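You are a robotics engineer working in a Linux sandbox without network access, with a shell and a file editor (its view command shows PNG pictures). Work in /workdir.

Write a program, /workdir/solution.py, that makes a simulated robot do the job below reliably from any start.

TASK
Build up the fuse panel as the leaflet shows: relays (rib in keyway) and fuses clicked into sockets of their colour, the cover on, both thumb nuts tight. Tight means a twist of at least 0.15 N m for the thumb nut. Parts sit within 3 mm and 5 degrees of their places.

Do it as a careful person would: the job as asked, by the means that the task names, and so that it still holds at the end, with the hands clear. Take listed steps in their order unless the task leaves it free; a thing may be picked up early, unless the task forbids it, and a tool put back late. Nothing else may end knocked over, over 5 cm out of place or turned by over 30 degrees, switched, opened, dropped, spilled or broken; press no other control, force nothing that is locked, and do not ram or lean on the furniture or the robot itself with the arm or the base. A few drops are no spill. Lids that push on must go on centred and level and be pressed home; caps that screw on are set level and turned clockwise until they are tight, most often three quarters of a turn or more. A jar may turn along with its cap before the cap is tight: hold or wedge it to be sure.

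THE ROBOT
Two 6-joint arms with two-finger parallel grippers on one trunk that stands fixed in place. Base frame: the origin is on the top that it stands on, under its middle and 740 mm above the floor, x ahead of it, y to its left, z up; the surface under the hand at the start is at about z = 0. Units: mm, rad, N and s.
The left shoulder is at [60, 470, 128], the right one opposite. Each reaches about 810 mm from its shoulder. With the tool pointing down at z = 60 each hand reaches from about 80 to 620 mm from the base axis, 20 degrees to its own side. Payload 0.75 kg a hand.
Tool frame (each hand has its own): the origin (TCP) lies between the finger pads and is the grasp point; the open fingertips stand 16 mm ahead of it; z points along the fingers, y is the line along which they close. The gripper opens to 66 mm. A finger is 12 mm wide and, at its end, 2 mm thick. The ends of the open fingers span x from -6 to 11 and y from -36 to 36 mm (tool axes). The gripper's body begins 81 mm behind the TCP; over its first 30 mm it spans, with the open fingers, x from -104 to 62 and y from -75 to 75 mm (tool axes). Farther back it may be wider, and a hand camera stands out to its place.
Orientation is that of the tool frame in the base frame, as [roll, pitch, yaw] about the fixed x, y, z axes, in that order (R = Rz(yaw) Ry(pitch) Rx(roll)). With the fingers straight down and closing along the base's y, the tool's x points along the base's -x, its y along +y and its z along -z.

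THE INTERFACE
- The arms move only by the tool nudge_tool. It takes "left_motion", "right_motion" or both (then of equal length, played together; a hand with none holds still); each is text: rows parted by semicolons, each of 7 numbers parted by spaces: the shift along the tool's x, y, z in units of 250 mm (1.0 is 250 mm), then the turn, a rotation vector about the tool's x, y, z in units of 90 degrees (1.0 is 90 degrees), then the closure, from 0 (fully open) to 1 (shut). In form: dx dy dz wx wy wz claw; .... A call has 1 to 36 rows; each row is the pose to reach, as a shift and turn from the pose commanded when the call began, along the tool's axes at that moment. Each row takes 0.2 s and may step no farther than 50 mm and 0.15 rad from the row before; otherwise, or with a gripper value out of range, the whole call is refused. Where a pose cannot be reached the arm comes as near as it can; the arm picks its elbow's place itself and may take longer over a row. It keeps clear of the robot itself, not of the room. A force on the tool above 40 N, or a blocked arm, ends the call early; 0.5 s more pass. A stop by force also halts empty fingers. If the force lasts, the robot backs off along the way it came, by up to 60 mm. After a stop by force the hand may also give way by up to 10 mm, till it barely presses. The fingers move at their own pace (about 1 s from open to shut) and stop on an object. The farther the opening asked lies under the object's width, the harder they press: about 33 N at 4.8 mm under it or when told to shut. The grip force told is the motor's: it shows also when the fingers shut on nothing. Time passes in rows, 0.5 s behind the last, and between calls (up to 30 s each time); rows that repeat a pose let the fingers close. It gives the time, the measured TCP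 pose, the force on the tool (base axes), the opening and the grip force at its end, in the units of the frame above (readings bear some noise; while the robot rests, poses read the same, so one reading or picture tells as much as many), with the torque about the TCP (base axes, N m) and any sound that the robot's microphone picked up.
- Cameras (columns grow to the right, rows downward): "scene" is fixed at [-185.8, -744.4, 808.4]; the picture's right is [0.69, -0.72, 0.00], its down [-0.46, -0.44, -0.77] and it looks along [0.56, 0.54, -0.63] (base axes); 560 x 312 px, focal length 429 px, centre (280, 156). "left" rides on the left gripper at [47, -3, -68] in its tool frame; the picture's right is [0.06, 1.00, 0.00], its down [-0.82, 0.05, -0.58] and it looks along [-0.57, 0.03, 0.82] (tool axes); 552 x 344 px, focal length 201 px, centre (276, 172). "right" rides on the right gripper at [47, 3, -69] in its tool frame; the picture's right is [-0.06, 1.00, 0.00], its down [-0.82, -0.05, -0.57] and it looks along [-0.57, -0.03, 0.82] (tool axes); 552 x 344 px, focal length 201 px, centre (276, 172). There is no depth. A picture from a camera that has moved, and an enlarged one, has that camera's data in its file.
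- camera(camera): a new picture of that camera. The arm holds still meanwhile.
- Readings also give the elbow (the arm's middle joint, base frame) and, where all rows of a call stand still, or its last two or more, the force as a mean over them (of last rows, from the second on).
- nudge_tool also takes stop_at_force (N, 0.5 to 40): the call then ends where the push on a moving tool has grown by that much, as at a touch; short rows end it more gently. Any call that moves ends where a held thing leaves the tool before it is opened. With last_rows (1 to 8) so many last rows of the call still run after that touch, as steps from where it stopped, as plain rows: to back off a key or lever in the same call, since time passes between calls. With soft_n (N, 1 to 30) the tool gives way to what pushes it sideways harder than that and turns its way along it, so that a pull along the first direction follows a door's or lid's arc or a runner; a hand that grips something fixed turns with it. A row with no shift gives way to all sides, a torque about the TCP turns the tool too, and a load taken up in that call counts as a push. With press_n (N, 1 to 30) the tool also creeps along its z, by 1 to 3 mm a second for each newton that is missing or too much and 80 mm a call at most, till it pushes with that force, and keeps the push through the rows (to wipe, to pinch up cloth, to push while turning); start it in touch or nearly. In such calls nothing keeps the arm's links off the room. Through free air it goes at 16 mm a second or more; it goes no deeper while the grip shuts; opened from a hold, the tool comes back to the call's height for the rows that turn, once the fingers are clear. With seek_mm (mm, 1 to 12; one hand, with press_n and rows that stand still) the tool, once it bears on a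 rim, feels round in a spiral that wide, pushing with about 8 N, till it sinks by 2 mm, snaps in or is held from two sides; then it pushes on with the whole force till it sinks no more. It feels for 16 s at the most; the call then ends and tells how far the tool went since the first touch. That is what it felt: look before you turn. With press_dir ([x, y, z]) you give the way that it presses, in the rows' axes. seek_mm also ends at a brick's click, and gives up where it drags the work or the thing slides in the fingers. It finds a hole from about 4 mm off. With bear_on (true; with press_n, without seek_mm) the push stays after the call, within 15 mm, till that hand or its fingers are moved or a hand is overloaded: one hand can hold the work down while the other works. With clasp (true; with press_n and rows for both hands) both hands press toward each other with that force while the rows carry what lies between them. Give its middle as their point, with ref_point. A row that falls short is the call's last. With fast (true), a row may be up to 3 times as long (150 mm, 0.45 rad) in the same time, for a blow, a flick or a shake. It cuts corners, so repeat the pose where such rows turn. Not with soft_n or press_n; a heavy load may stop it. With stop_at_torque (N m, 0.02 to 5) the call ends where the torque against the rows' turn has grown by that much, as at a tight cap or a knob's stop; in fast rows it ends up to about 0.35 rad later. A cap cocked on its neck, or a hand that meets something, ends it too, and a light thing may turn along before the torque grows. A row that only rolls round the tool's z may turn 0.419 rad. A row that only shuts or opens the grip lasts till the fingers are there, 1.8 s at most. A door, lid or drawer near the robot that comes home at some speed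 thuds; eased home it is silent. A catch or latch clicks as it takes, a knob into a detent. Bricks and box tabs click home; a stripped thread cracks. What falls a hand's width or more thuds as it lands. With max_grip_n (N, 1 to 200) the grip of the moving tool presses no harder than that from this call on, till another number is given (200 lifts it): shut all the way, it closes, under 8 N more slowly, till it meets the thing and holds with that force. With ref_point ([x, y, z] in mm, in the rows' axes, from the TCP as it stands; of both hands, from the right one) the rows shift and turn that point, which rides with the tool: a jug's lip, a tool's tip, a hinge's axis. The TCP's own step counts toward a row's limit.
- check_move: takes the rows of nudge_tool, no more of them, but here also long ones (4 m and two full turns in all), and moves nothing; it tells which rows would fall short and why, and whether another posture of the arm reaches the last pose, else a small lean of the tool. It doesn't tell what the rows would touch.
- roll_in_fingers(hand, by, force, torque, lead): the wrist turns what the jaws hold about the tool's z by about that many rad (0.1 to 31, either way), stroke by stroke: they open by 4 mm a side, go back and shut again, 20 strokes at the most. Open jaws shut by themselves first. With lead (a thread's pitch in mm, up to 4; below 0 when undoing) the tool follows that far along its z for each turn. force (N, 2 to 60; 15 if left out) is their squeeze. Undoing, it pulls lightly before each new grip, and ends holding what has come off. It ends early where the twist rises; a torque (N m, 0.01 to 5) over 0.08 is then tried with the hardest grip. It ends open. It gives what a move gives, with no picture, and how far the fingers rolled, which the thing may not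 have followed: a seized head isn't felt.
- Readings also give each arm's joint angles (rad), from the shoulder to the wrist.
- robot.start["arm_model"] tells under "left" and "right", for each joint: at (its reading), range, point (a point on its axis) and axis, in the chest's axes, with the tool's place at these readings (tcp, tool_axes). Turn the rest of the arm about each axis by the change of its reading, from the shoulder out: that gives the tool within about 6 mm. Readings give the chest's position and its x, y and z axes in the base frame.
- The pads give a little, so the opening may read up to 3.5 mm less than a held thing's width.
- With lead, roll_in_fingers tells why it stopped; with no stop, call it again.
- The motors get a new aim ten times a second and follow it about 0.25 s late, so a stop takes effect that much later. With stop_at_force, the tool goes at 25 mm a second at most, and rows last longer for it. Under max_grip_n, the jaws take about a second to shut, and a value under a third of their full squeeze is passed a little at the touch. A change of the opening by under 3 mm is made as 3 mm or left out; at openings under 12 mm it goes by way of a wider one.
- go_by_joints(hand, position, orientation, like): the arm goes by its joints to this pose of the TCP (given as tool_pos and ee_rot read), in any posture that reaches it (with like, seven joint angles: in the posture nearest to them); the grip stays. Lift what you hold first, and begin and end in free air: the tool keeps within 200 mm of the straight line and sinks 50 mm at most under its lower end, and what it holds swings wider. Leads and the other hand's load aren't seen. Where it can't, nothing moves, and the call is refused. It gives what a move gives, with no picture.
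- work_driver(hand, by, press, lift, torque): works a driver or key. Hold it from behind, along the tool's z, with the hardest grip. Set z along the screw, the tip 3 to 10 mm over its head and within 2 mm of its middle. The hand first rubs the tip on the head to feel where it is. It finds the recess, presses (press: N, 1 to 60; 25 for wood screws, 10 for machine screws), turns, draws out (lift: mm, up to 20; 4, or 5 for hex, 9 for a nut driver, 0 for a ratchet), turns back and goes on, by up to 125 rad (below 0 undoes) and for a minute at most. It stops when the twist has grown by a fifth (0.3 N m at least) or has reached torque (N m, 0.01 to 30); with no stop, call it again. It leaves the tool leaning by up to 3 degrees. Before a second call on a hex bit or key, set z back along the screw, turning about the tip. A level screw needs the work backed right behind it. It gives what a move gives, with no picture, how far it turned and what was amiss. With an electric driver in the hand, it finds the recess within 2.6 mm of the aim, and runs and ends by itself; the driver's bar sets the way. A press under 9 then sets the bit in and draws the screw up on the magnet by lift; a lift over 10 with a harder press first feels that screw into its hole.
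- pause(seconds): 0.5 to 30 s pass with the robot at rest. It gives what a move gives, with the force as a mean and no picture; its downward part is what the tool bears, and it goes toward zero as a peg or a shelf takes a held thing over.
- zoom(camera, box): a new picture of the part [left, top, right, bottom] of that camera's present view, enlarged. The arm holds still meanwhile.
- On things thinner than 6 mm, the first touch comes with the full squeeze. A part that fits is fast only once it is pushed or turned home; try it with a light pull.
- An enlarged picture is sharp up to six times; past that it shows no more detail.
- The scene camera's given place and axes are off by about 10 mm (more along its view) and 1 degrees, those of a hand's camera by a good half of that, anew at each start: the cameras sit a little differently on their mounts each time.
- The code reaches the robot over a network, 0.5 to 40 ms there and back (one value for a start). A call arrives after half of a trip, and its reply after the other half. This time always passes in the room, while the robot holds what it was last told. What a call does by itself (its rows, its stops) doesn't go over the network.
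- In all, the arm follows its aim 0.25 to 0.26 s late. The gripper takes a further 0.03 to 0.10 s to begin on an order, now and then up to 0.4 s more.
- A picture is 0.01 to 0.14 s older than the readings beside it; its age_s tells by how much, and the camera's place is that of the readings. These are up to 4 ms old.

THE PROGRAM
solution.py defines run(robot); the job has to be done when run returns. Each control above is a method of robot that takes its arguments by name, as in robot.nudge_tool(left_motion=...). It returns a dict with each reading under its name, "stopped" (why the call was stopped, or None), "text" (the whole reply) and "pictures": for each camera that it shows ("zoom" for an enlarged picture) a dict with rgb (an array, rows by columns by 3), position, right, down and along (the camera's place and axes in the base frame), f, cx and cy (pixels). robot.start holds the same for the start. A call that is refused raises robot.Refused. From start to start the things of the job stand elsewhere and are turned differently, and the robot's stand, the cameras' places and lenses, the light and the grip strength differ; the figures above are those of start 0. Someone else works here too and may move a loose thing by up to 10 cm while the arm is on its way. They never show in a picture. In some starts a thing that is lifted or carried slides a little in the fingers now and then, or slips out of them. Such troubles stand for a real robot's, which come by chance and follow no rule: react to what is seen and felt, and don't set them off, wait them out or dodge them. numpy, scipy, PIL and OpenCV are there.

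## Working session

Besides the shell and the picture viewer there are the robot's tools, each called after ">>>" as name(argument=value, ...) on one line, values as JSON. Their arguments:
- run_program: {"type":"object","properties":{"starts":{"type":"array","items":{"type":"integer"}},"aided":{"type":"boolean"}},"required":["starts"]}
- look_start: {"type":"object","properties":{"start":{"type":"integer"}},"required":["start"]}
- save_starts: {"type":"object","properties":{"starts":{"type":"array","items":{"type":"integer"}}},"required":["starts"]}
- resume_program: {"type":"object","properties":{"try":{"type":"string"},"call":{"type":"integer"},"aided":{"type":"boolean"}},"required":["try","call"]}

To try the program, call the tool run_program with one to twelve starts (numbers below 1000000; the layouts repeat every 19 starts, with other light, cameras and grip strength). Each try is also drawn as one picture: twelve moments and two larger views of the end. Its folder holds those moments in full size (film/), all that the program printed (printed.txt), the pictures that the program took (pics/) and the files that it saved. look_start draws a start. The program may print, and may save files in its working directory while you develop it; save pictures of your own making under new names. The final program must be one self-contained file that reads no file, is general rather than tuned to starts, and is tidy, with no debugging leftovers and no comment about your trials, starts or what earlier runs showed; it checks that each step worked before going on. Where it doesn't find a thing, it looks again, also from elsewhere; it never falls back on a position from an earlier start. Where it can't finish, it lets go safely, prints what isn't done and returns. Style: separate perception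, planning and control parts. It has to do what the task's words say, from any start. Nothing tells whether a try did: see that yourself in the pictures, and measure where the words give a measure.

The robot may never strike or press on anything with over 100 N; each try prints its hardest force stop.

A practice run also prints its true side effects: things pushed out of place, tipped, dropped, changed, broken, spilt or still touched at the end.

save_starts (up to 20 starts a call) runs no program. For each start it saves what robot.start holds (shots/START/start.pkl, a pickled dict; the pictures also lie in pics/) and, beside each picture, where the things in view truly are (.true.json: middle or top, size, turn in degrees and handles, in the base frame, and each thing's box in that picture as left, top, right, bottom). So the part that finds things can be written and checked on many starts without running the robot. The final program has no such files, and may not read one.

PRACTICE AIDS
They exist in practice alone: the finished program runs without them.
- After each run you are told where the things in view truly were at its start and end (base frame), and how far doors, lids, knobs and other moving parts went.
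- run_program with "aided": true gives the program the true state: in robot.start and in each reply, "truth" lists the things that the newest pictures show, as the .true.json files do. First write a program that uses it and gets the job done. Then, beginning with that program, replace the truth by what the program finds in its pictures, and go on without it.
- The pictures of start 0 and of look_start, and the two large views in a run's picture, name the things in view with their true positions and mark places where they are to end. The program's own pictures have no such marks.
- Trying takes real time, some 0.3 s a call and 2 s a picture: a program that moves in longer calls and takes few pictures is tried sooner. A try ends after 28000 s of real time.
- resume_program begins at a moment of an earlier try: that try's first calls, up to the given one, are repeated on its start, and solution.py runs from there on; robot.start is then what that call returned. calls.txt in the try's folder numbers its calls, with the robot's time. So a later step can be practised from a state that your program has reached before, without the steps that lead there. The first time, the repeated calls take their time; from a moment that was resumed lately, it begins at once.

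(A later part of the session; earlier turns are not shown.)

```bash
cd /workdir; cat src/5_scene.py src/6_planning.py src/7_moves.py
```

```text
# ---- what is where

COLOURS = {"red": [FUSE], "orange": [FUSE], "yellow": [FUSE], "green": [FUSE], "blue": [FUSE, RELAY],
           "purple": [RELAY], "white": [RELAY], "dark": [NUT]}


class Scene:
    """The panel, its sockets, the loose things, and what only stands in the way."""

    def __init__(self):
        self.panel, self.table = None, None
        self.steps = leaflet_steps()
        self.places = [place for step in self.steps for place in step]
        self.things, self.fixtures, self.clutter = [], [], []
        self.failed_tools = []

    def fitted(self):
        return [Thing(place.kind, place.colour, place.seats(self.panel)[0]) for place in self.places if place.filled]

    def panel_boxes(self):
        boxes = [box.at(self.panel) for box in PANEL_BOXES]
        return boxes + [box for thing in self.fitted() for box in thing.boxes()[:2 if thing.kind is COVER else 1]]

    def boxes(self, without=()):
        """All obstacles. Until the table is surveyed, the arms keep high and do not reach far beyond the panel."""
        if self.table is None:
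            far = 400 if self.panel is None else self.panel[0, 3] + 180
            return robot_boxes() + [Box((far, -800, 0), (800, 300, 300)), Box((0, -700, 0), (700, 700, 60))]
        things = [box for thing in self.things + self.fixtures if thing not in without for box in thing.boxes()]
        return robot_boxes() + self.panel_boxes() + self.clutter + things

    def survey(self, views):
        """Take stock from views that cover the table."""
        chart = Chart(views)
        self.table, self.fixtures, self.things = chart.table(), [], []
        for kind, span in ((LEAFLET, 46), (RACKS[0], 90), (RACKS[1], 90)):
            fixture = chart.search(kind, deg(np.arange(-span, span, 2)))
            if fixture.score > 0.9:
                fixture.pose = fit_footprint(views, fixture)
                self.fixtures.append(fixture)
                chart.explain(fixture.hulls(5)[0])
        self.update(views)
        for box in self.boxes():
            chart.explain(box.corners(25 + box.corners()[:, 2].max() / 3))
        self.clutter = chart.clutter(self.table)

    def of_kind(self, kind):
        return [thing for thing in self.things if thing.kind is kind]

    def on_panel(self, thing):
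        return thing.place[2] > PANEL_HEIGHT and self.panel_boxes()[0].beside(thing.place) < 4

    def neighbours(self, thing):
        """The small things near a thing, nearest first."""
        near = [other for other in self.things if other is not thing and other.kind is not COVER]
        return sorted((other for other in near if norm(other.place - thing.place) < 80), key=lambda other: norm(other.place - thing.place))

    def distrust(self, tool):
        """A cost for tool poses that are like those with which something failed."""
        return sum(2.0 for failed in self.failed_tools if all(np.less(gap(failed, tool), (25, 0.3))))

    def count_as_loose(self, socket):
        """Take the part in a socket for one that still has to be put in."""
        part = Thing(socket.kind, socket.colour, shifted(socket.seats(self.panel)[0], socket.started / 2 * Z))
        part.checked, socket.filled = True, False
        self.things.append(part)

    def missing(self, things):
        """How many of each sort of thing the rest of the job needs beyond the given ones."""
        needed = [(place.colour, place.kind) for place in self.places if not place.filled]
        return collections.Counter(needed) - collections.Counter((thing.colour, thing.kind) for thing in things)

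    def find_cover(self, views):
        """The cover in a list, if its handle shows with room for the rest of it."""
        others = Obstacles(robot_boxes() + self.panel_boxes() + [box for thing in self.fixtures for box in thing.boxes()])
        covers = [cover for cover in find_things(views, "dark", [COVER], self.table)
                  if others.clearance(cover.boxes()[1].skin(20)) > -12
                  and cv2.pointPolygonTest(self.table, cover.place[:2], True) > 60]
        return sorted(covers, key=lambda cover: -cover.score)[:1]

    def distractions(self, colour):
        """Convex solids that could pass for a loose thing of that colour, or that hide the table."""
        hulls = [box.corners(4) for box in robot_boxes() + [WIRES.at(self.panel)]]
        hulls += [socket.label_box(self.panel).corners(3) for socket in SOCKETS if socket.colour == colour]
        hulls += [thing.hulls(3)[0] for thing in self.fitted()]
        for thing in self.fixtures + self.of_kind(COVER):
            if thing.kind is LEAFLET or colour in ("white", "dark"):
                hulls += thing.hulls(6 if thing.kind is LEAFLET else 3)
        return hulls + [box.corners(4) for box in self.panel_boxes() if colour == "dark"]

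    def update(self, views, close=False):
        """Replace what was known of the things that the views should show by what they do show.

        Glare can look like a part, so a faint find, or one on the panel, counts only if its like is missing.
        """
        racks = [fixture for fixture in self.fixtures if fixture.kind is not LEAFLET]
        for rack in racks if close else ():
            rack.pose = fit_footprint(views, rack)
        if self.missing(self.things)["dark", COVER]:
            self.things += self.find_cover([view.without(self.distractions("dark")) for view in views])
        supports = [rack.boxes()[0] for rack in racks] + self.panel_boxes()[:1]
        found, kept = [], self.of_kind(COVER)
        for colour, kinds in COLOURS.items():
            hulls = self.distractions(colour)
            hulls += [corners for thing in found if colour in ("white", "dark") for corners in thing.hulls(3)]
            cleared = [view.without(hulls) for view in views]
            found += find_things(cleared, colour, kinds, self.table, supports)
            for thing in self.things:
                if thing.colour == colour and thing.kind in kinds:
                    replaced = any(other.colour == colour and norm(other.place - thing.place) < 22 for other in found)
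                    if not replaced and all(view.shows(thing.place) < 0.8 for view in cleared):
                        kept.append(thing)
        for thing in found:
            thing.checked = close and max(view.shows(thing.place, 30) for view in views) > 0.9
        self.things = []
        for thing in sorted(found + kept, key=lambda thing: self.on_panel(thing) / 4 - thing.score):
            if self.missing(self.things)[thing.colour, thing.kind] or thing.score > 0.6 and not self.on_panel(thing):
                self.things.append(thing)


# ======================================================================================
# Planning
# ======================================================================================

class Obstacles:
    """Boxes that the arms have to keep clear of."""

    def __init__(self, boxes):
        self.boxes = list(boxes)
        self.turns = np.array([box.pose[:3, :3] for box in self.boxes], np.float32)
        self.centres = np.array([box.pose[:3, 3] for box in self.boxes], np.float32)
        self.halves = np.array([box.half for box in self.boxes], np.float32)
        self.extents = np.einsum("bij,bj->bi", abs(self.turns), self.halves)

    def clearance(self, points, radii=0.0, limit=30.0):
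        """The least distance from the balls to a box, at most limit; negative if they overlap."""
        reach = np.max(radii) + limit
        near = ((self.centres + self.extents > points.min(0) - reach)
                & (self.centres - self.extents < points.max(0) + reach)).all(1)
        if not near.any():
            return limit
        local = (points.astype(np.float32) - self.centres[near, None]) @ self.turns[near]
        beyond = abs(local) - self.halves[near, None]
        distance = norm(np.maximum(beyond, 0)) + np.minimum(beyond.max(2), 0)
        return min(float((distance - radii).min()), limit)


def arm_balls(chain, q):
    """Balls that cover the forearm and the wrist."""
    points = chain.links(q)[0]
    return points[2] + np.linspace(0, 1, 8)[:, None] * (points[3] - points[2]), 45.0


def room(chain, q, obstacles, hand, limit=30.0):
    """Clearance of the hand (points and radii) and the forearm from the obstacles and the table."""
    points, radii = apply(chain.tool(q), hand[0]), hand[1]
    return min(obstacles.clearance(points, radii, limit), float((points[:, 2] - radii).min()) + 1.0,
               obstacles.clearance(*arm_balls(chain, q), limit))


def route(chain, start, goal, obstacles, hand):
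    """Joint angles to pass through from start to goal, or None. Tight ends may stay as tight as they are."""
    ends = [(chain.tool(q)[:3, 3], room(chain, q, obstacles, hand) - 2) for q in (start, goal)]
    chance = np.random.default_rng(0)

    def free(a, b, wanted):
        count = int(np.sum(abs(b - a) * [650, 650, 500, 220, 220, 110]) / 25) + 1
        for k in sorted(range(1, count + 1), key=lambda k: -(k & -k)):
            q = a + (b - a) * k / count
            at = chain.tool(q)[:3, 3]
            needed = min(wanted, *(tight + 0.1 * max(norm(at - end) - 20, 0) for end, tight in ends))
            if room(chain, q, obstacles, hand) < needed:
                return False
        return True

    def raised(q, height, stray):
        lifted = chain.joints(shifted(chain.tool(q), height * np.r_[stray * chance.uniform(-1, 1, 2), 1]))
        if chain.slack(lifted) > 0 and abs(lifted - q).max() < 1:
            return lifted
        bend = np.array([0, -1, stray * chance.uniform(0, 1), 0, 0, 0])
        return np.clip(q + bend * height / 450, chain.LOW, chain.HIGH)

    def paths():
        yield [goal]
        for height, stray in zip((50, 110, 190, 280) * 8, [0] * 4 + [0.8] * 28):
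            yield [raised(start, height, stray), raised(goal, height, stray), goal]
        for height in (30, 80, 160) * 25:
            a, b = raised(start, height, 0.8), raised(goal, height, 0.8)
            c, d = a + chance.uniform(0, 0.5) * (b - a), b + chance.uniform(0, 0.5) * (a - b)
            c[1:3] = d[1:3] = chance.uniform(-0.8, 0.1), chance.uniform(0.9, 1.9)
            yield [a, c, d, b, goal]

    for wanted in (22, 10, 4):
        for path in paths():
            if all(free(a, b, wanted) for a, b in zip([start] + path, path)):
                return path
    return None


def looking_at(arm, point, distance, heading, lean=0.0, aside=0.0):
    """The tool's pose that shows a point in the clear part of the picture, above the fingertips.

    With lean and aside zero the camera sees the point from straight above; heading turns the
    hand about the vertical.
    """
    R = rot(Z, heading) @ DOWN @ rot(X, aside) @ rot(Y, lean + deg(10))
    sight = np.array([-np.sin(deg(10)), 0, np.cos(deg(10))])
    return frame(R, np.asarray(point, float) - R @ (arm.mount[:3, 3] + distance * sight))


def viewpoints(arm, point, distances, headings):
    """Reachable joint angles for a look at a point, those that look straightest down and are nearest first."""
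    found, now = [], arm.q
    leans = deg([0, -15, 15, -30, 30, -45])
    for (rank, distance), heading, lean, aside in itertools.product(enumerate(distances), headings, leans, leans[:5]):
        q = arm.chain.joints(looking_at(arm, point, distance, heading, lean, aside))
        if arm.chain.slack(q) > 0.05:
            found.append((np.hypot(lean, aside) + 0.2 * rank + 0.04 * abs(q - now).sum(), q))
    return [q for _, q in sorted(found, key=lambda one: one[0])]


def arm_boxes(chain, q):
    """Boxes around an arm that stands still."""
    points, _, tool = chain.links(q)
    boxes = [Box((-110, -78, -230), (68, 78, 18), tool)]
    for a, b in ((points[0], points[2]), (points[2], points[3])):
        along = (b - a) / norm(b - a)
        across = rot(Z, q[0]) @ Y
        pose = frame(np.column_stack([np.cross(across, along), across, along]), a)
        boxes.append(Box((-60, -50, -40), (60, 50, norm(b - a) + 40), pose))
    return boxes


def calibration_postures(arm, panel, obstacles, count=11):
    """Views of the panel's labels in postures that differ as much as possible."""
    chance, hand, found = np.random.default_rng(1), hand_points(66), []
    for _ in range(500):
        target = apply(panel, [-20, arm.sign * chance.uniform(-10, 50), 0])
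        pose = looking_at(arm, target, chance.uniform(170, 300), chance.uniform(-np.pi, np.pi),
                          deg(chance.uniform(-35, 28)), deg(chance.uniform(-22, 22)))
        q = arm.chain.joints(pose)
        if arm.chain.slack(q) > 0.05 and room(arm.chain, q, obstacles, hand) >= 30:
            found.append((q * [2, 2, 2, 1, 1.5, 0.6], q))
    chosen = found[:1]
    while 0 < len(chosen) < min(count, len(found)):
        chosen.append(max(found, key=lambda one: min(norm(one[0] - other[0]) for other in chosen)))
    return [q for _, q in sorted(chosen, key=lambda one: one[0][5])]


# ---- how to take a part and where to bring it

HOVER = 42.0
TIP = np.array([3.1, 0.0, 16.0])


class Hold:
    """A way to hold a thing, in its frame: the fingers close along `axis`, point along `approach` and end at `tip`."""

    def __init__(self, kind, axis, approach, tip, cost):
        along = kind.visible @ axis
        self.axis, self.width, self.cost = axis, np.ptp(along), cost
        R = np.column_stack([np.cross(axis, approach), axis, approach])
        self.tool = frame(R, tip + axis * (along.min() + along.max()) / 2 - R @ TIP)


def fitting_holds(kind):
    """Holds from the part's top, with which it can go into a socket. The slanted ones also reach a lying part."""
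    holds = []
    for axis, angle in itertools.product((X, -X, Y, -Y), deg([0, 15, -15, 28, -28, 35, -35, 41, -41, 47, -47])):
        approach, side = rot(axis, angle) @ -Z, np.cross(Z, axis)
        deepest = abs(side) @ kind.size / 2 - 1.3 - 5.1 * np.cos(angle)
        sideways = min(2.5 * abs(np.sin(angle)), deepest if abs(angle) > 0.3 else 0)
        holds.append(Hold(kind, axis, approach, side * np.sign(approach @ side) * sideways + 2.6 * Z, 0.0))
    return holds


FITTING_HOLDS = {kind: fitting_holds(kind) for kind in (FUSE, RELAY)}
FITTING_HOLDS[COVER] = [Hold(COVER, axis, rot(axis, lean) @ -Z, -5 * Z, 2 * abs(lean))
                        for axis in (X, -X) for lean in deg([0, 12, -12, 25, -25, 38, -38])]
FITTING_HOLDS[NUT] = [Hold(NUT, axis, -Z, np.cross(Z, axis) * TIP[0] - 4.5 * Z, 0.0)
                      for axis in (rot(Z, turn) @ X for turn in deg(np.arange(0, 360, 15)))]


def carrying_holds(thing):
    """Holds from above on a thing as it lies."""
    axes = np.vstack([np.eye(3), -np.eye(3)])
    down = axes[np.argmin(axes @ thing.pose[2, :3])]
    half = abs(down) @ thing.kind.size / 2
    holds = []
    for axis, lean in itertools.product(axes[abs(axes @ down) < 0.5], deg([0, 20, -20, 38, -38, 52, -52])):
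        approach, across = rot(axis, lean) @ down, np.cross(axis, down)
        deep = min(half - 1.3 - 5.1 * abs(np.sin(lean)), 5)
        depths = [(deep, 0)] + ([(9 - half, 0.5)] if half > 10 and not axis[2] else [])
        for (depth, cost), shift in itertools.product(depths, (0, 6, -6)):
            tip = depth * down + (shift + 3 * np.sin(lean)) * across
            holds.append(Hold(thing.kind, axis, approach, tip, cost + abs(shift) / 15 + abs(lean) / 3 + abs(axis[2]) * 1.2))
    return holds


def lowest_tip(R):
    """The point of the shut fingertips that touches first when the tool comes down turned by R."""
    return TIP - np.clip(R[2] * 8, -1, 1) * [5.1, 2, 0]


def from_above(tool):
    return tool[2, 2] < -0.5 and abs(tool[2, 1]) < 0.35


def access(arm, tool, obstacles, widths, ease):
    """The widest of the openings with which the hand can come down to a pose, and a cost for tightness; or None.

    ease is how far the joints have to stay from their limits.
    """
    low = arm.chain.joints(tool)
    if arm.chain.slack(low) < ease:
        return None
    high = arm.chain.joints(shifted(tool, HOVER * Z))
    slack = min(arm.chain.slack(low), arm.chain.slack(high))
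    if slack < ease or abs(high - low).max() > 0.5:
        return None
    for width in widths:
        hand = hand_points(width)
        if room(arm.chain, low, obstacles, hand, 8.0) > 0 and room(arm.chain, high, obstacles, hand, 8.0) > 3:
            clear = obstacles.clearance(apply(tool, hand[0]), hand[1], 8.0)
            return width, 1 / (0.5 + clear) + 0.04 / (0.04 + slack) + (widths[0] - width) / 8
    return None


def touches(point, obstacles, ease):
    """Ways to set the shut fingertips on a point, as cost, arm and tool pose; upright ones cost least."""
    found = []
    for heading, lean, aside in itertools.product(deg(np.arange(0, 360, 30)), deg([0, 12, -12, 27, -27, 45]), deg([0, 12, -12, 27, -27])):
        R = rot(Z, heading) @ DOWN @ rot(X, aside) @ rot(Y, lean)
        tool = frame(R, point - R @ lowest_tip(R))
        for arm in obstacles:
            if free := access(arm, tool, obstacles[arm], [0], ease):
                found.append((free[1] + 3 * np.hypot(lean, aside), arm, tool))
    return sorted(found, key=lambda one: one[0])


class Move:
    """Take a thing with an arm and a hold, and bring it to a pose: a seat in `place`, or else a spot on the table."""

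    def __init__(self, thing, arm, hold, opening, cost):
        self.thing, self.arm, self.hold, self.opening, self.cost = thing, arm, hold, opening, cost
        self.goal = self.place = None

    def to(self, goal, place, cost):
        move = copy.copy(self)
        move.goal, move.place, move.cost = goal, place, self.cost + cost
        return move


def cheapest(moves):
    return min(moves, key=lambda move: move.cost, default=None)


class MovePlanner:
    """Plans the moves of one thing. obstacles holds, for each arm, everything but that thing."""

    def __init__(self, thing, obstacles, scene):
        self.thing, self.obstacles, self.scene = thing, obstacles, scene

    def take(self, pose, arm, hold, ease=0.2):
        """The start of a move for the thing at a pose on the table, or None."""
        tool = pose @ hold.tool
        found = from_above(tool) and access(arm, tool, self.obstacles[arm], hold.width + np.array([14, 9, 5]), ease)
        if not found:
            return None
        return Move(self.thing, arm, hold, found[0], found[1] + hold.cost + max(0, tool[2, 2] + 0.65) * 8)

    def takes(self, holds):
        """The ways to take the thing where it lies, best first; those like a failed one come last."""
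        moves = [move for arm in self.obstacles for hold in holds if (move := self.take(self.thing.pose, arm, hold, 0.0))]
        for move in moves:
            move.cost += self.scene.distrust(self.thing.pose @ move.hold.tool)
        return sorted(moves, key=lambda move: move.cost)

    def best_seat(self, arm, hold, places):
        """Seat, place and cost for the part in that hold, or None."""
        seats = []
        for place in places:
            for seat in place.seats(self.scene.panel):
                found = access(arm, shifted(seat, place.started * Z) @ hold.tool, self.obstacles[arm], [hold.width + 3], 0.1)
                if found:
                    seats.append((seat, place, found[1] + 1 + hold.tool[2, 2]))
        return min(seats, key=lambda one: one[2], default=None)

    def straight_in(self, places):
        """The best move that ends in one of the places, or None."""
        return cheapest(take.to(*seat) for take in self.takes(FITTING_HOLDS[self.thing.kind])
                        if (seat := self.best_seat(take.arm, take.hold, places)))

    @functools.cache
    def free_spots(self, count):
        """Free patches of the table with their costs; roomy patches near the panel are best."""
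        obstacles = next(iter(self.obstacles.values()))
        grid = [np.array([x, y, 10.0]) for x in range(90, 500, 20) for y in range(-400, 460, 20)]
        rated = [(norm(spot - self.scene.panel[:3, 3]) / 12 - clear, spot) for spot in grid
                 if (clear := obstacles.clearance(spot[None], 0, 65)) > 34 and norm(spot - self.thing.place) > 30]
        spots = []
        for cost, spot in sorted(rated, key=lambda one: one[0]):
            if len(spots) < count and all(norm(spot - other) > 50 for _, other in spots):
                spots.append((cost / 30 + 1.5, spot))
        return spots

    def resting_poses(self, count):
        rests = [(R, height) for R, height, odds in self.thing.kind.rests if odds == 1]
        rests += [(rot(Y, -np.pi / 2), 4.5)] if self.thing.kind is FUSE else []
        return [(cost, frame(rot(Z, yaw) @ R, [spot[0], spot[1], height]))
                for cost, spot in self.free_spots(count) for R, height in rests for yaw in deg(np.arange(0, 360, 30))]

    def lay_down(self, poses, takes=None):
        """The best move that ends at one of the poses (cost, pose), or None."""
        moves, poses = [], sorted(poses, key=lambda one: one[0])
        for take in takes or self.takes(carrying_holds(self.thing))[:24]:
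            for cost, pose in poses:
                if moves and take.cost + cost > cheapest(moves).cost:
                    break
                if put := self.take(pose, take.arm, take.hold):
                    moves.append(take.to(pose, None, cost + put.cost - take.hold.cost))
        return cheapest(moves)

    def to_stage(self, places):
        """The best move to a spot from which the part can go straight into one of the places, or None."""
        seats = {(arm, hold): seat[2] for arm in self.obstacles for hold in FITTING_HOLDS[self.thing.kind]
                 if (seat := self.best_seat(arm, hold, places))}
        stages = []
        for cost, pose in self.resting_poses(24):
            onward = [take.cost + seats[option] for option in seats if (take := self.take(pose, *option))]
            if onward:
                stages.append((cost + min(onward) - 0.1 * len(onward), pose))
        return self.lay_down(stages)

    def into_the_open(self):
        """The best move to a free spot, if possible one within reach of both arms; or None."""
        return self.lay_down([(cost + abs(pose[1, 3]) / 150, pose) for cost, pose in self.resting_poses(24)[::2]])

    def best_move(self, places):
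        """The next move toward one of the places, or None; an awkward way straight in gives way to an easy detour."""
        direct = self.straight_in(places)
        if direct and direct.cost < 3:
            return direct
        detour = self.to_stage(places)
        if direct and not (detour and detour.cost + 1 < direct.cost):
            return direct
        return detour or self.into_the_open()

    def drag(self):
        """How to slide the thing, with shut fingertips on its top, to where it can be taken: arm, tool pose, shift."""
        place, obstacles = self.thing.place, next(iter(self.obstacles.values()))
        top = np.r_[place[:2], self.thing.top]
        tight = min(obstacles.clearance(place[None]), 14) - 1
        shifts = []
        for length, turn in itertools.product((20, 40, 65, 95), deg(np.arange(0, 360, 15))):
            shift = rot(Z, turn) @ X * length
            if obstacles.clearance(place + np.linspace(0, 1, 12)[:, None] * shift) > tight:
                shifts.append((length / 6 - obstacles.clearance((place + shift)[None], 0, 45), shift))
        ways = touches(top, self.obstacles, 0.03)[:60]
        for _, shift in sorted(shifts, key=lambda one: one[0]):
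            for _, arm, tool in ways:
                if all(access(arm, shifted(tool, share * shift), self.obstacles[arm], [0], 0.03) for share in (1, 0.75, 0.5, 0.25)):
                    return arm, tool, shift
        return None


def free_place(arm, obstacles, scene):
    """A pose on a free patch of the table at which the arm can let go of its load."""
    load = arm.load
    held = (arm.pose @ load.pose)[:3, :3]
    rests = [(rot(Z, turn) @ R @ rot(Z, spin), height) for R, height, _ in load.kind.rests
             for turn in deg(np.arange(0, 360, 30)) for spin in (0, np.pi) if spin == 0 or load.kind is FUSE]
    rests.sort(key=lambda rest: rest[1] / 10 + gap(frame(rest[0]), frame(held))[1] / 3)
    planner = MovePlanner(Thing(load.kind, load.colour, arm.pose @ load.pose), {arm: obstacles}, scene)
    for R, height in rests:
        for _, spot in planner.free_spots(16):
            pose = frame(R, [spot[0], spot[1], height])
            tool = pose @ inv(load.pose)
            if from_above(shifted(tool, Z)) and access(arm, shifted(tool, 2 * Z), obstacles, [arm.width + 12], 0.1):
                return pose
    raise Trouble(f"there is no place for the {load}")
```

```bash
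cd /workdir; cat src/8_job.py; cat h.py hooks.py
```

```text
# ======================================================================================
# The job
# ======================================================================================

SURVEY_TARGETS = np.array([(110, 20), (330, 60), (550, 130), (590, 400), (340, 480), (330, 270), (120, 250),
                           (110, -200), (330, -200), (520, -170), (560, -480), (330, -480)])
MOST_ACTIONS, MOST_TROUBLES = 220, 45
TIGHT = 0.22


class Job:
    def __init__(self, robot):
        self.robot = robot
        self.arms = [Arm(robot, "left"), Arm(robot, "right")]
        self.calibration = Calibration(self.arms)
        self.scene = Scene()
        self.busy = None
        self.actions = self.troubles = 0
        self.doubts = []

    # ---- getting about

    def obstacles(self, arm, without=()):
        """What the arm has to keep clear of, once the other one is parked."""
        other = self.arms[1 - self.arms.index(arm)]
        return Obstacles(self.scene.boxes(without) + arm_boxes(other.chain, other.home if other is self.busy else other.q))

    def travel(self, arm, q):
        """Take the arm to joint angles by a free route; the other arm is parked first."""
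        if self.busy is not arm:
            if self.busy is not None:
                self.park(self.busy)
            self.busy = arm
        for _ in range(3):
            path = route(arm.chain, arm.q, q, self.obstacles(arm), arm.hand)
            if path is None:
                raise Trouble("no free way for the arm")
            arm.resync()
            if arm.follow(path):
                return
        raise Trouble("the arm was held up")

    def hover(self, arm, tool):
        self.travel(arm, arm.chain.joints(shifted(tool, HOVER * Z)))

    def park(self, arm):
        self.busy = arm
        self.travel(arm, arm.home)
        self.busy = None

    def look_from(self, arm, postures, clearance=25):
        """Go to the first of the postures that is clear; False if there is none."""
        obstacles, hand = self.obstacles(arm), arm.hand
        for q in postures:
            if room(arm.chain, q, obstacles, hand) >= clearance:
                self.travel(arm, q)
                arm.wait()
                return True
        return False

    # ---- calibration

    def read_fingertips(self, arm):
        view = arm.view(apply(arm.pose, fingertip_outline(arm.width)[0]), 14, hide_fingers=False)
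        fit = fit_fingertips(view)
        if fit.share > 0.8:
            self.calibration.add(arm, view, fit, of_panel=False)
        return fit.share > 0.8

    def read_labels(self, arm):
        """Fit the panel in the arm's present view and feed the calibration; False if it does not show."""
        if self.scene.panel is None:
            view = arm.view()
            guess = search_panel(view, frame(p=view.on_level(view.size * [0.5, 0.2], PANEL_HEIGHT)), 200, deg(np.arange(-24, 25, 4)))
        else:
            view = arm.view(apply(self.scene.panel, LABEL_OUTLINE[0]), 15)
            guess = search_panel(view, self.scene.panel, 60, deg(np.arange(-9, 10, 3)))
        if guess is None:
            return False
        fit = fit_labels([view], guess, (4, 3, 1.5, 1, 0.6))
        if fit.matched < 160 or fit.share < 0.5:
            return False
        self.calibration.add(arm, view, fit)
        self.scene.panel = self.calibration.panel
        return True

    def find_panel(self):
        for x, y in ((260, -20), (260, -170), (260, 130), (160, -20), (360, -20)):
            for arm in reversed(self.arms):
                postures = viewpoints(arm, [x, y, PANEL_HEIGHT], (270, 230), -arm.sign * deg([0, 40]))
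                if self.look_from(arm, postures) and self.read_labels(arm):
                    return
        raise Trouble("the panel was not found")

    def calibrate(self):
        for arm in reversed(self.arms):
            self.park(arm)
        self.find_panel()
        for arm in reversed(self.arms):
            labels, fingertips = 0, 0
            for q in calibration_postures(arm, self.scene.panel, self.obstacles(arm)):
                labels += self.look_from(arm, [q]) and self.read_labels(arm)
                if labels > 3 and fingertips < 2:
                    fingertips += self.read_fingertips(arm)
            if labels < 5:
                raise Trouble(f"the {arm.side} camera could not be calibrated")

    # ---- looking for things

    def survey(self):
        """Look the whole table over; the places looked at differ a little each time."""
        views, stray = [], np.random.default_rng(self.actions).uniform(-50, 50, 2) * (self.scene.table is not None)
        for arm in self.arms:
            for x, y in SURVEY_TARGETS + stray:
                if (y > self.scene.panel[1, 3]) == (arm.sign > 0):
                    if self.look_from(arm, viewpoints(arm, [x, y, 0], (380, 320, 260), deg([0, 20, -20, 180]))):
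                        views += arm.panorama()
        self.scene.survey(views)

    def get_bearings(self):
        self.calibrate()
        self.survey()

    def look_at(self, point, distances, headings):
        """Bring a camera over a point, if possible that of the nearer arm; returns the arm."""
        for arm in sorted(self.arms, key=lambda arm: norm(arm.chain.shoulder - point) - 120 * (arm is self.busy)):
            if self.look_from(arm, viewpoints(arm, point, distances, headings)):
                if arm.width < 20:
                    arm.grip(45)
                return arm
        raise Trouble("there is no place to look from")

    def inspect(self, point):
        """Take a close look at the things near a point, and look around if one of them has gone."""
        scene, point = self.scene, np.r_[point[:2], 10.0]
        missing = scene.missing(scene.things).total()
        arm = self.look_at(point, (190, 230, 160, 280), deg(np.arange(0, 360, 60) + 23 * self.troubles))
        scene.update([arm.view(point, 75)], close=True)
        if scene.missing(scene.things).total() > missing:
            self.troubles += 0.5
            self.look_around(point)
        for thing in scene.things:
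            thing.checked |= norm(thing.place[:2] - point[:2]) < 25

    def look_around(self, point):
        """Look for missing things in the wider surroundings of a point."""
        for heading in deg([0, 180, 90]):
            arm = self.look_at(np.r_[point[:2], 0], (350, 300, 260), heading + deg([0, 25, -25, 50, -50]))
            self.scene.update(arm.panorama())
            if not self.scene.missing(self.scene.things):
                return

    def clear_up(self, point):
        """Find out what has changed around a point."""
        self.inspect(point)
        if self.scene.missing(self.scene.things):
            self.look_around(point)

    # ---- handling loose things

    def planner(self, thing, *gone):
        return MovePlanner(thing, {arm: self.obstacles(arm, (thing, *gone)) for arm in self.arms}, self.scene)

    def approach(self, arm, thing, tool, opening):
        """Hover over a tool pose (in the thing's frame) and measure the thing anew; returns the pose to go to."""
        self.hover(arm, thing.pose @ tool)
        arm.grip(opening)
        again = find_again(arm.view(thing.place, thing.kind.radius + 20), thing)
        if again is None:
            self.scene.failed_tools.append(thing.pose @ tool)
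            self.scene.things.remove(thing)
            raise Trouble(f"the {thing} does not lie as expected", thing.place)
        thing.pose = again.pose
        return thing.pose @ tool

    def take(self, move):
        thing, arm = move.thing, move.arm
        tool = self.approach(arm, thing, move.hold.tool, move.opening)
        above = shifted(tool, (thing.top - apply(tool, TIP)[2] + 6) * Z)
        arm.line(above)
        arm.settle(above, 1.2, 3)
        arm.line(tool, 10)
        if arm.settle(tool) < 3.0:
            arm.grip(0)
        if not -3.5 < arm.width - move.hold.width < 1.5:
            self.scene.failed_tools.append(tool)
            arm.grip(move.opening)
            raise Trouble(f"the fingers missed the {thing}", thing.place)
        self.scene.things.remove(thing)
        arm.load = Thing(thing.kind, thing.colour, inv(move.hold.tool))
        arm.line(shifted(tool, HOVER * Z))

    def lay(self, arm, pose):
        """Lay the load down at a pose."""
        load, tool = arm.load, pose @ inv(arm.load.pose)
        self.hover(arm, tool)
        arm.line(shifted(tool, 7 * Z))
        arm.settle(shifted(tool, 6 * Z), 1.5, 3)
        if not arm.touching:
            arm.line(shifted(tool, 0.8 * Z), 8)
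        arm.grip(arm.width + 12)
        load.pose, load.checked = pose, True
        self.scene.things.append(load)
        arm.line(shifted(tool, HOVER * Z))

    def put_away(self, arm):
        """Lay the load down on any free patch of the table, much as it is held."""
        pose = free_place(arm, self.obstacles(arm), self.scene)
        self.lay(arm, pose)
        self.scene.things[-1].checked = False

    def slide(self, thing, arm, tool, shift):
        """Drag a thing along the table with the shut fingertips on its top."""
        tool = self.approach(arm, thing, inv(thing.pose) @ tool, 30)
        arm.grip(0)
        arm.line(shifted(tool, 8 * Z))
        arm.settle(shifted(tool, 7 * Z), 1.0)
        arm.line(tool, 8)
        arm.press(arm.pose, -6 * Z)
        arm.drag(shift, -6 * Z)
        arm.relax()
        arm.rise(HOVER)
        thing.pose = shifted(thing.pose, shift)
        self.inspect(thing.place)

    def free(self, thing):
        """Work toward a thing that the fingers cannot get at: take a neighbour away, or slide the thing out."""
        self.troubles += 1
        for other in self.scene.neighbours(thing):
            if self.planner(thing, other).takes(carrying_holds(thing)):
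                if not other.checked:
                    return self.inspect(other.place)
                if move := self.planner(other).into_the_open():
                    self.take(move)
                    return self.lay(move.arm, move.goal)
        way = self.planner(thing).drag()
        if way is None:
            raise Trouble(f"the {thing} cannot be reached", thing.place)
        self.slide(thing, *way)

    # ---- fitting things to the panel

    def line_up(self, arm, seat):
        """Measure, over a seat, how the load sits in the fingers; returns the seat as this camera sees it."""
        load, scene = arm.load, self.scene
        corners = apply(inv(arm.mount @ twist(arm.mount_error)) @ load.pose, load.kind.body)
        box, views = arm.lens.box_around(corners, 14), []
        for by in ((-14, 6, HOVER), (7, -6, 34), (0, 0, 26)):
            arm.line(shifted(seat, by) @ inv(load.pose))
            views.append(arm.picture(box))
        grip = HandFit(views, load)
        if grip.share < 0.35:
            raise Trouble(f"the {load} does not show in the fingers")
        load.pose = grip.pose
        view = arm.view(seat[:3, 3], 75)
        hidden = [Thing(load.kind, load.colour, view.tool @ load.pose)] + scene.fitted()
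        view = view.without([thing.hulls(1.5)[0] for thing in hidden])
        fit = fit_labels([view], scene.panel, (3, 2, 1, 0.6), np.diag([6, 6, 10] + [4e5] * 3))
        return fit.pose @ inv(scene.panel) @ seat if fit.matched > 25 and fit.share > 0.45 else seat

    def offer(self, arm, seat, engage):
        """Bring the load over a seat and try a few times to engage it there."""
        self.hover(arm, shifted(seat, 20 * Z * (arm.load.kind is COVER) - 18 * X) @ inv(arm.load.pose))
        for _ in range(3):
            if engage(Fitting(arm, self.line_up(arm, seat))):
                return
            self.troubles += 0.5
            arm.rise(20)
        raise Trouble(f"the {arm.load} does not go into its place")

    def insert(self, move):
        arm, socket = move.arm, move.place
        arm.heard.clear()
        self.offer(arm, move.goal, Fitting.push_in)
        socket.filled, socket.fast, socket.presses = True, arm.clicked, 0
        arm.grip(move.hold.width + 4)
        arm.rise(30)

    def press_home(self, socket):
        """Press on the part in a socket with the shut fingertips till it clicks."""
        scene = self.scene
        top = apply(scene.panel, socket.middle + (socket.kind.size[2] / 2 + socket.started) * Z)
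        ways = touches(top, {arm: self.obstacles(arm) for arm in self.arms}, 0.15)
        if not ways or socket.presses == 2:
            scene.count_as_loose(socket)
            raise Trouble(f"the {socket} has to be put in again")
        _, arm, tool = min(ways, key=lambda way: way[0] + norm(way[1].chain.shoulder - top) / 60 + scene.distrust(way[2])
                           + 0.2 * abs(way[1].chain.joints(way[2]) - way[1].q).sum())
        socket.presses += 1
        arm.grip(0)
        self.travel(arm, arm.chain.joints(shifted(tool, 19 * Z)))
        depth = arm.click(tool)
        socket.fast, socket.filled = arm.clicked, arm.clicked or depth < arm.NOTHING_THERE
        arm.line(shifted(tool, 29 * Z))
        if not socket.filled:
            raise Trouble(f"the {socket} is not in its socket", top)
        if not socket.fast:
            scene.failed_tools.append(tool)
            raise Trouble(f"the {socket} did not click")

    def put_cover_on(self, move):
        self.offer(move.arm, move.goal, Fitting.lower_onto_studs)
        move.place.filled = move.place.fast = True
        move.arm.grip(move.hold.width + 20)
        move.arm.rise(HOVER)

    def screw_on(self, move):
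        arm, grip = move.arm, move.arm.load.pose
        wound_back = lambda seat: abs(arm.chain.joints(seat @ inv(grip))[5] + 2.55)
        seat = min(move.place.seats(self.scene.panel), key=wound_back)
        self.offer(arm, shifted(seat, move.place.started * Z), Fitting.start_thread)
        move.place.filled = True
        self.run_down(arm, move.place)

    def run_down(self, arm, place):
        """Turn the nut between the fingers until it is tight; the hand goes back over the stud after each few strokes."""
        over = shifted(place.seats(self.scene.panel)[0], 3.5 * Z) @ FITTING_HOLDS[NUT][0].tool
        for _ in range(8):
            place.fast = arm.screw() and arm.withstands(TIGHT)
            arm.grip(38)
            if place.fast:
                break
            goal = arm.chain.tool(np.r_[arm.chain.joints(over)[:5], arm.q[5]])
            arm.resync()
            arm.line(goal, 10)
            arm.settle(goal, 1.2, 3)
        arm.rise(HOVER)
        if not place.fast:
            raise Trouble(f"the {place} is not tight yet")

    def tighten(self, place):
        """Take hold of a nut that sits loose on its stud, and turn it tight."""
        nut = Thing(NUT, place.colour, shifted(place.seats(self.scene.panel)[0], 3.5 * Z))
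        move = cheapest(self.planner(nut).takes(FITTING_HOLDS[NUT]))
        if move is None:
            raise Trouble(f"the {place} cannot be reached")
        arm, tool = move.arm, nut.pose @ move.hold.tool
        self.hover(arm, tool)
        arm.grip(move.opening)
        arm.line(tool, 10)
        arm.settle(tool)
        arm.grip(0)
        if arm.width < 15:
            place.filled = False
            arm.grip(move.opening)
            raise Trouble(f"the {place} is not on its stud", nut.place)
        self.run_down(arm, place)

    # ---- what to do next

    def effort(self, thing, places):
        planner = self.planner(thing)
        move = planner.straight_in([place for place in places if place.suits(thing)])
        if move:
            return move.cost - thing.checked
        return 20 + min([take.cost for take in planner.takes(carrying_holds(thing))], default=20) - thing.checked

    def fetch(self, places):
        """Bring the handiest thing one move nearer to one of the places."""
        things = [thing for thing in self.scene.things if any(place.suits(thing) for place in places)]
        if not things:
            self.troubles += 6
            return self.survey()
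        thing = min(things, key=lambda thing: self.effort(thing, places))
        if not thing.checked:
            return self.inspect(thing.place)
        planner, places = self.planner(thing), [place for place in places if place.suits(thing)]
        move = planner.best_move(places)
        if move is None:
            return self.free(thing)
        self.take(move)
        if move.place is None:
            return self.lay(move.arm, move.goal)
        {COVER: self.put_cover_on, NUT: self.screw_on}.get(thing.kind, self.insert)(move)

    def advance(self, step):
        """Do the next thing toward a step of the leaflet."""
        loose = [place for place in step if place.filled and not place.fast]
        if self.busy and self.busy.load:
            self.put_away(self.busy)
        elif self.doubts:
            self.clear_up(self.doubts.pop())
        elif loose:
            (self.tighten if loose[0].kind is NUT else self.press_home)(loose[0])
        else:
            self.fetch([place for place in step if not place.filled])

    def attempt(self, action, *arguments):
        """Carry out an action; after a trouble, get the hand clear and note where things may have changed."""
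        while True:
            try:
                return action(*arguments)
            except Trouble as trouble:
                print(f"Trouble: {trouble}.")
                self.troubles += 1
                if trouble.place is not None:
                    self.doubts.append(trouble.place)
                if self.busy is None or action == self.busy.rise:
                    return
                action, arguments = self.busy.rise, [HOVER]

    def build(self):
        """Go through the leaflet's steps in their order, as far as possible."""
        for step in self.scene.steps:
            while not all(place.fast for place in step):
                if self.troubles > MOST_TROUBLES or self.actions > MOST_ACTIONS:
                    return
                self.actions += 1
                self.attempt(self.advance, step)

    def finish(self):
        """Let go, take the hands clear, and tell what is left to do."""
        if self.busy and self.busy.load:
            self.attempt(self.put_away, self.busy)
        if self.busy:
            self.attempt(self.park, self.busy)
        left = [str(place) for place in self.scene.places if not place.fast]
        print("Not done: " + "; ".join(left) + "." if left else "The fuse panel is built up.")


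def run(robot):
    job = Job(robot)
    while job.scene.table is None and job.troubles < 3:
        job.attempt(job.get_bearings)
    if job.scene.table is not None:
        job.build()
    job.finish()
"""Dev harness: logging, overlays, checkpoints."""
import fp
from dev import *
ALL=[FUSE,RELAY,NUT,COVER,LEAFLET,*RACKS]
class P(pickle.Pickler):
    def persistent_id(s,o):
        if isinstance(o,Kind): return ALL.index(o)
        if isinstance(o,Spy): return 'robot'
def load(path,robot=None):
    class U(pickle.Unpickler):
        def persistent_load(s,i): return robot if i=='robot' else ALL[i]
    job,n=U(open(path,'rb')).load()
    fresh=Scene()
    for k,v in vars(fresh).items():
        if not hasattr(job.scene,k): setattr(job.scene,k,v)
    sc=job.scene
    if not hasattr(job,'doubts'): job.doubts=[]
    if not hasattr(job,'actions'): job.actions=0
    for p,q in zip(sc.places,fresh.places):
        for k,v in vars(q).items():
            if k not in('filled','fast','presses') or not hasattr(p,k): setattr(p,k,v)
    if hasattr(sc,'sockets'):
        for o,p in zip(sc.sockets,sc.places): p.filled=o.filled; p.fast=getattr(o,'clicked',False)
        sc.places[17].filled=getattr(sc,'covered',False); del sc.sockets
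        for t in sc.of_kind(NUT): t.pose=frame(None,[*t.place[:2],10])
    return job,n
def save(job,path,n): P(open(path,'wb')).dump((job,n))
class Spy:
    def __init__(s,r): s.r=r; s.Refused=r.Refused; s.start=r.start; s.n=0; s.t=0; s.wall=0; s.truth=[]; s.pics=0; s.last={}
    def __getattr__(s,n):
        f=getattr(s.r,n)
        def g(**k):
            if time.time()-T0>LIMIT[0]: raise SystemExit('WALL LIMIT')
            t=time.time(); o=f(**k); s.wall+=time.time()-t; s.n+=1; s.t=o.get('time_s',s.t); s.last=o
            if n in('zoom','camera'): s.truth=o.get('truth') or []; s.pics+=1
            if o.get('heard'): log('   heard',o['heard'],n)
            if o.get('stopped'): log('   STOP',n,str(o['stopped'])[:150])
            elif 'as far as' in o.get('text',''): log('   SHORT',n)
            return o
        return g
LIMIT=[4800]; SENDS=[]; R=[None]; T0=time.time(); N=[0]; LOG=[None]
def log(*a):
    if LOG[0] is None: LOG[0]=open('log.txt','w',buffering=1)
    print(f'{R[0].n if R[0] else 0}',*a,file=LOG[0])
def snap(view,things,tag,panel=None):
    im=bgr(view)
    for t in things:
        for b in t.boxes(): wire(im,view,b)
    if panel is not None: dots(im,view,apply(panel,LABEL_OUTLINE[0]),r=.7)
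    n=R[0].n if R[0] else 0
    cv2.imwrite(f'd{n:04d}_{tag.split()[0]}.jpg',text(im,f'{n} {tag}'))
def rel(T): v=untwist(T); return f'{v[:3].round(1)} {np.degrees(v[3:]).round(1)}'
def wrap(owner,name):
    def deco(g):
        f=getattr(owner,name); setattr(owner,name,lambda *a,**k: g(f,*a,**k)); return g
    return deco
def keep(name,obj):
    with open(name+'.pkl','wb') as f: P(f).dump(obj)
def small(v):
    v=copy.copy(v); v.rgb=v.rgb.astype(np.float16); v.clear=v.clear.astype(np.uint8); v.arm=None; return v
def unkeep(path):
    class U(pickle.Unpickler):
        def persistent_load(s,i): return None if i=='robot' else ALL[i]
    def fix(o):
        if isinstance(o,View): o.rgb=o.rgb.astype(np.float32); o.clear=o.clear.astype(np.float32)
        elif isinstance(o,(list,tuple)): [fix(x) for x in o]
        return o
    return fix(U(open(path,'rb')).load())
def install():
    import hooks; hooks.install()
def run(robot):
    robot=R[0]=Spy(robot); cfg=json.load(open('/workdir/tmp/cfg.json')); install()
    s=int(os.getcwd().split('start')[-1]); state=cfg.get('state','').replace('%',str(s))
    try:
        if robot.start.get('time_s',0)>1:
            job,robot.n=load('/workdir/'+state,robot)
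            t=max(a.reading['time_s'] for a in job.arms)
            if abs(t-robot.start['time_s'])>8: print('STATE MISMATCH',t,robot.start['time_s'])
        else:
            job=Job(robot); job.attempt(job.get_bearings)
        exec(cfg['do'],dict(globals(),job=job,robot=robot))
    except SystemExit as e: print('EXIT',e)
    finally:
        try: save(job,f'state{robot.n:04d}.pkl',robot.n); keep('sends',SENDS)
        except Exception as e: print(e)
        print(f'calls {robot.n} sim {robot.t:.0f} wall {time.time()-T0:.0f} in calls {robot.wall:.0f} pics {robot.pics}')
from h import *
def install():
    @wrap(Job,'attempt')
    def _(f,job,step,*a):
        save(job,f'state{R[0].n:04d}.pkl',R[0].n); log(f'== {step.__name__} sim {R[0].t:.0f} wall {time.time()-T0:.0f}')
        return f(job,step,*a)
    @wrap(Trouble,'__init__')
    def _(f,s,*a): log('  TROUBLE',*a); return f(s,*a)
    @wrap(Scene,'update')
    def _(f,sc,views,close=False):
        t=time.time(); keep(f'upd{R[0].n:04d}',([small(v) for v in views],sc,close)) if len(views)<3 else 0
        f(sc,views,close)
        if len(views)<3:
            for v in views: snap(v,sc.things+sc.fixtures,'update')
        seen=[t for t in sc.things if max(v.shows(t.place) for v in views)>.5]
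        log(f'  update {time.time()-t:.1f}s',[f'{t.colour[:2]}{t.kind.name[0]} {t.score:.2f} {t.place.round().astype(int)}' for t in seen],'missing',[f'{c} {k.name}' for c,k in sc.missing(sc.things)])
    @wrap(fp,'find_again')
    def _(f,view,thing,*a):
        r=f(view,thing,*a); snap(view,[r or thing],f'hover {r.score:.2f}' if r else 'hover NONE'); log(f'  hover {r.score:.2f} dz {r.place[2]-thing.place[2]:.1f} '+rel(inv(thing.pose)@r.pose) if r else '  hover NONE'); keep(f'hov{R[0].n:04d}',(small(view),thing)); return r
    @wrap(HandFit,'__init__')
    def _(f,fit,views,thing):
        f(fit,views,thing); g,s,grip=fit.pose,fit.share,thing.pose; snap(views[-1],[Thing(thing.kind,'',views[-1].tool@g)],f'hand {s:.2f}'); log(f'  hand {s:.2f}',rel(inv(grip)@g))
        keep(f'hand{R[0].n:04d}',([small(v) for v in views],thing,grip))
    @wrap(fp,'fit_labels')
    def _(f,views,guess,reaches,*a):
        r=f(views,guess,reaches,*a)
        if len(reaches)==4: snap(views[0],[],f'sight {r.matched}',r.pose); log(f'  labels {r.matched} {r.share:.2f}',rel(inv(guess)@r.pose))
        return r
    @wrap(Job,'take')
    def _(f,job,m):
        T=m.thing.pose@m.hold.tool
        log(f' take {m.thing} {m.thing.place.round()} {m.arm.side} cost {m.cost:.1f} open {m.opening:.0f} tilt {np.degrees(np.arccos(-T[2,2])):.0f} ->',m.place or (m.goal[:3,3].round() if m.goal is not None else None))
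        f(job,m); log('  width',m.arm.width)
    @wrap(Arm,'grip')
    def _(f,arm,w):
        f(arm,w)
        if w==0: log('   shut',arm.width)
    @wrap(Arm,'settle')
    def _(f,arm,goal,*a):
        n=R[0].n; r=f(arm,goal,*a); log(f'   settle x{R[0].n-n} {(arm.pose[:3,3]-goal[:3,3]).round(1)} F {arm.force}'); return r
    @wrap(Arm,'press')
    def _(f,arm,at,force,*a):
        r=f(arm,at,force,*a); log(f'   press {norm(force):.0f} z {at[2,3]:.1f} moved {(arm.pose[:3,3]-at[:3,3]).round(1)} F {arm.force} w {arm.width}'); return r
    for name in('push_in','lower_onto_studs','start_thread'):
        @wrap(Fitting,name)
        def _(f,s,name=name):
            r=f(s); log(' ',name,r,rel(inv(s.seat)@s.arm.pose@s.grip),'z0',s.at(0)[2,3].round(1)); return r
    for name in('insert','put_cover_on','screw_on'):
        @wrap(Job,name)
        def _(f,job,m):
            f(job,m); log('  FITTED',m.place,m.place.fast)
    @wrap(Arm,'click')
    def _(f,arm,top):
        r=f(arm,top); log('  click',arm.clicked,arm.side,'lean',np.degrees(np.arccos(-arm.pose[2,2])).round(),'off',(arm.pose-top)[:3,3].round(1)); return r
    @wrap(Arm,'screw')
    def _(f,arm):
        r=f(arm); log('  screw',r,arm.reading.get('fingers rolled'),arm.pose[:3,3].round(1),arm.width,arm.q[5].round(2)); return r
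    @wrap(Arm,'roll')
    def _(f,arm,*a):
        r=f(arm,*a); log('   roll',a[0],arm.pose[:3,3].round(1),'q5',arm.q[5].round(3),'lag',(arm.aim-arm.read_joints())[5].round(3),arm.reading[arm.side+'_ft_torque'],arm.width); return r
    @wrap(Arm,'withstands')
    def _(f,arm,t):
        n=R[0].n; q=arm.q[5]; r=f(arm,t); log('  withstands',r,R[0].n-n,'turned',(arm.q[5]-q).round(3),'lag',(arm.aim-arm.read_joints())[5].round(3),arm.reading[arm.side+'_ft_torque'],arm.width); return r
    @wrap(Job,'slide')
    def _(f,job,t,arm,tool,shift):
        log(' slide',t,t.place.round(),arm.side,shift.round(),'tilt',np.degrees(np.arccos(-tool[2,2])).round()); f(job,t,arm,tool,shift)
    @wrap(Job,'put_away')
    def _(f,job,arm): log(' put away',arm.load); f(job,arm)
    @wrap(Arm,'send')
    def _(f,arm,aims,**k):
        r=f(arm,aims,**k); SENDS.append((R[0].n,arm.side,arm.aim.copy(),arm.read_joints(),arm.force,np.array(arm.reading[arm.side+'_ft_torque']),arm.offsets.copy())); return r
```

```bash
cd /workdir; cat tmp/cfg.json; grep -n "purple" runs/033_start9/log.txt | head -30; echo; grep -n -m1 -A28 "take purple" runs/033_start9/log.txt
```

```text
{"state": "none", "do": "job.build(); job.finish()"}6:170  take purple relay [429. 308.  35.] left cost 0.7 open 45 tilt 49 -> purple relay in row 1, place 3 from the right
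8:174   TROUBLE the purple relay does not lie as expected [428.51 307.7   35.  ]
12:179  take purple relay [428. 308.  35.] left cost 0.8 open 45 tilt 43 -> purple relay in row 1, place 3 from the right
17:189   TROUBLE the fingers missed the purple relay [428.47 307.05  35.01]
21:194  take purple relay [428. 308.  35.] left cost 2.7 open 45 tilt 49 -> purple relay in row 1, place 3 from the right
26:207   TROUBLE the fingers missed the purple relay [427.09 307.74  34.99]
30:212  take purple relay [430. 308.  33.] left cost 0.4 open 42 tilt 15 -> purple relay in row 1, place 3 from the right
35:221   TROUBLE the fingers missed the purple relay [430.44 308.07  31.6 ]
39:226  take purple relay [432. 307.  33.] left cost 0.4 open 42 tilt 15 -> purple relay in row 1, place 3 from the right
44:234   TROUBLE the fingers missed the purple relay [432.04 307.31  33.47]
48:239  take purple relay [432. 306.  33.] left cost 0.4 open 45 tilt 15 -> purple relay in row 1, place 3 from the right
53:249   TROUBLE the fingers missed the purple relay [433.27 306.9   31.32]
57:254  take purple relay [432. 309.  33.] left cost 0.6 open 42 tilt 35 -> purple relay in row 1, place 3 from the right
62:266   TROUBLE the fingers missed the purple relay [432.78 310.22  33.46]
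66:271  take purple relay [431. 308.  35.] left cost 2.9 open 45 tilt 43 -> purple relay in row 1, place 3 from the right
71:281   TROUBLE the fingers missed the purple relay [431.05 308.74  35.  ]
76:291  take purple relay [433. 309.  35.] left cost 0.7 open 45 tilt 20 -> [ 130. -120.   14.]
81:300   TROUBLE the fingers missed the purple relay [429.62 309.87  35.  ]
85:305  take purple relay [433. 310.  35.] left cost 0.7 open 45 tilt 20 -> [ 130. -120.   14.]
90:314   TROUBLE the fingers missed the purple relay [433.34 309.38  35.  ]
94:319  take purple relay [431. 310.  35.] left cost 0.8 open 45 tilt 0 -> [ 90. 100.  14.]
99:328   TROUBLE the fingers missed the purple relay [433.31 310.36  35.01]
103:333  take purple relay [432. 311.  33.] left cost 0.6 open 42 tilt 35 -> purple relay in row 1, place 3 from the right
108:343   TROUBLE the fingers missed the purple relay [432.11 311.78  32.29]
112:348  take purple relay [431. 311.  35.] left cost 1.1 open 45 tilt 20 -> [ 90. 100.  14.]
114:352   TROUBLE the purple relay does not lie as expected [430.71 311.47  35.  ]
118:357  take purple relay [430. 311.  35.] left cost 1.3 open 45 tilt 38 -> [ 90. 180.  14.]
123:369   TROUBLE the fingers missed the purple relay [433.6 312.   35. ]
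127:374  take purple relay [431. 312.  35.] left cost 1.3 open 45 tilt 38 -> [ 90. 100.  14.]
129:378   TROUBLE the purple relay does not lie as expected [430.73 312.34  35.  ]

6:170  take purple relay [429. 308.  35.] left cost 0.7 open 45 tilt 49 -> purple relay in row 1, place 3 from the right
7-174   hover NONE
8-174   TROUBLE the purple relay does not lie as expected [428.51 307.7   35.  ]
9-175 == advance sim 228 wall 254
10-179   update 1.0s ['pur 0.66 [428 308  35]'] missing []
11-179 == advance sim 233 wall 258
12-179  take purple relay [428. 308.  35.] left cost 0.8 open 45 tilt 43 -> purple relay in row 1, place 3 from the right
13-183   hover 0.57 dz 0.0 [-1.3 -0.  -0.5] [ 0.1  0.8 -0.4]
14-184    settle x0 [ 0.3 -0.8  0.7] F [ 0.6 -0.9  1.5]
15-187    settle x2 [-0.3 -0.4 -0.4] F [-0.5  1.4  1.3]
16-188    shut 26.8
17-189   TROUBLE the fingers missed the purple relay [428.47 307.05  35.01]
18-190 == advance sim 252 wall 271
19-194   update 1.3s ['pur 0.66 [428 308  35]', 'blr 0.54 [445 224  14]'] missing []
20-194 == advance sim 256 wall 275
21-194  take purple relay [428. 308.  35.] left cost 2.7 open 45 tilt 49 -> purple relay in row 1, place 3 from the right
22-198   hover 0.52 dz -0.0 [-0.2  0.   1.1] [-0.   8.3  0.1]
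23-200    settle x1 [ 0.  -0.7 -0.1] F [-0.6 -0.1  1.2]
24-205    settle x4 [-0.3 -0.7 -0.1] F [-0.3 -0.6 -2.7]
25-206    shut 27.4
26-207   TROUBLE the fingers missed the purple relay [427.09 307.74  34.99]
27-208 == advance sim 275 wall 290
28-212   update 0.7s ['pur 0.73 [430 308  33]'] missing []
29-212 == advance sim 281 wall 295
30-212  take purple relay [430. 308.  33.] left cost 0.4 open 42 tilt 15 -> purple relay in row 1, place 3 from the right
31-216   hover 0.70 dz -1.9 [ 0.4 -0.1 -1.9] [-0.  -0.7  0. ]
32-217    settle x0 [ 0.2  1.  -0.2] F [ 0.7 -0.4  1.4]
33-219    settle x1 [ 0.1 -0.4 -0.7] F [-2.6  0.6  0.1]
34-220    shut 29.8
```

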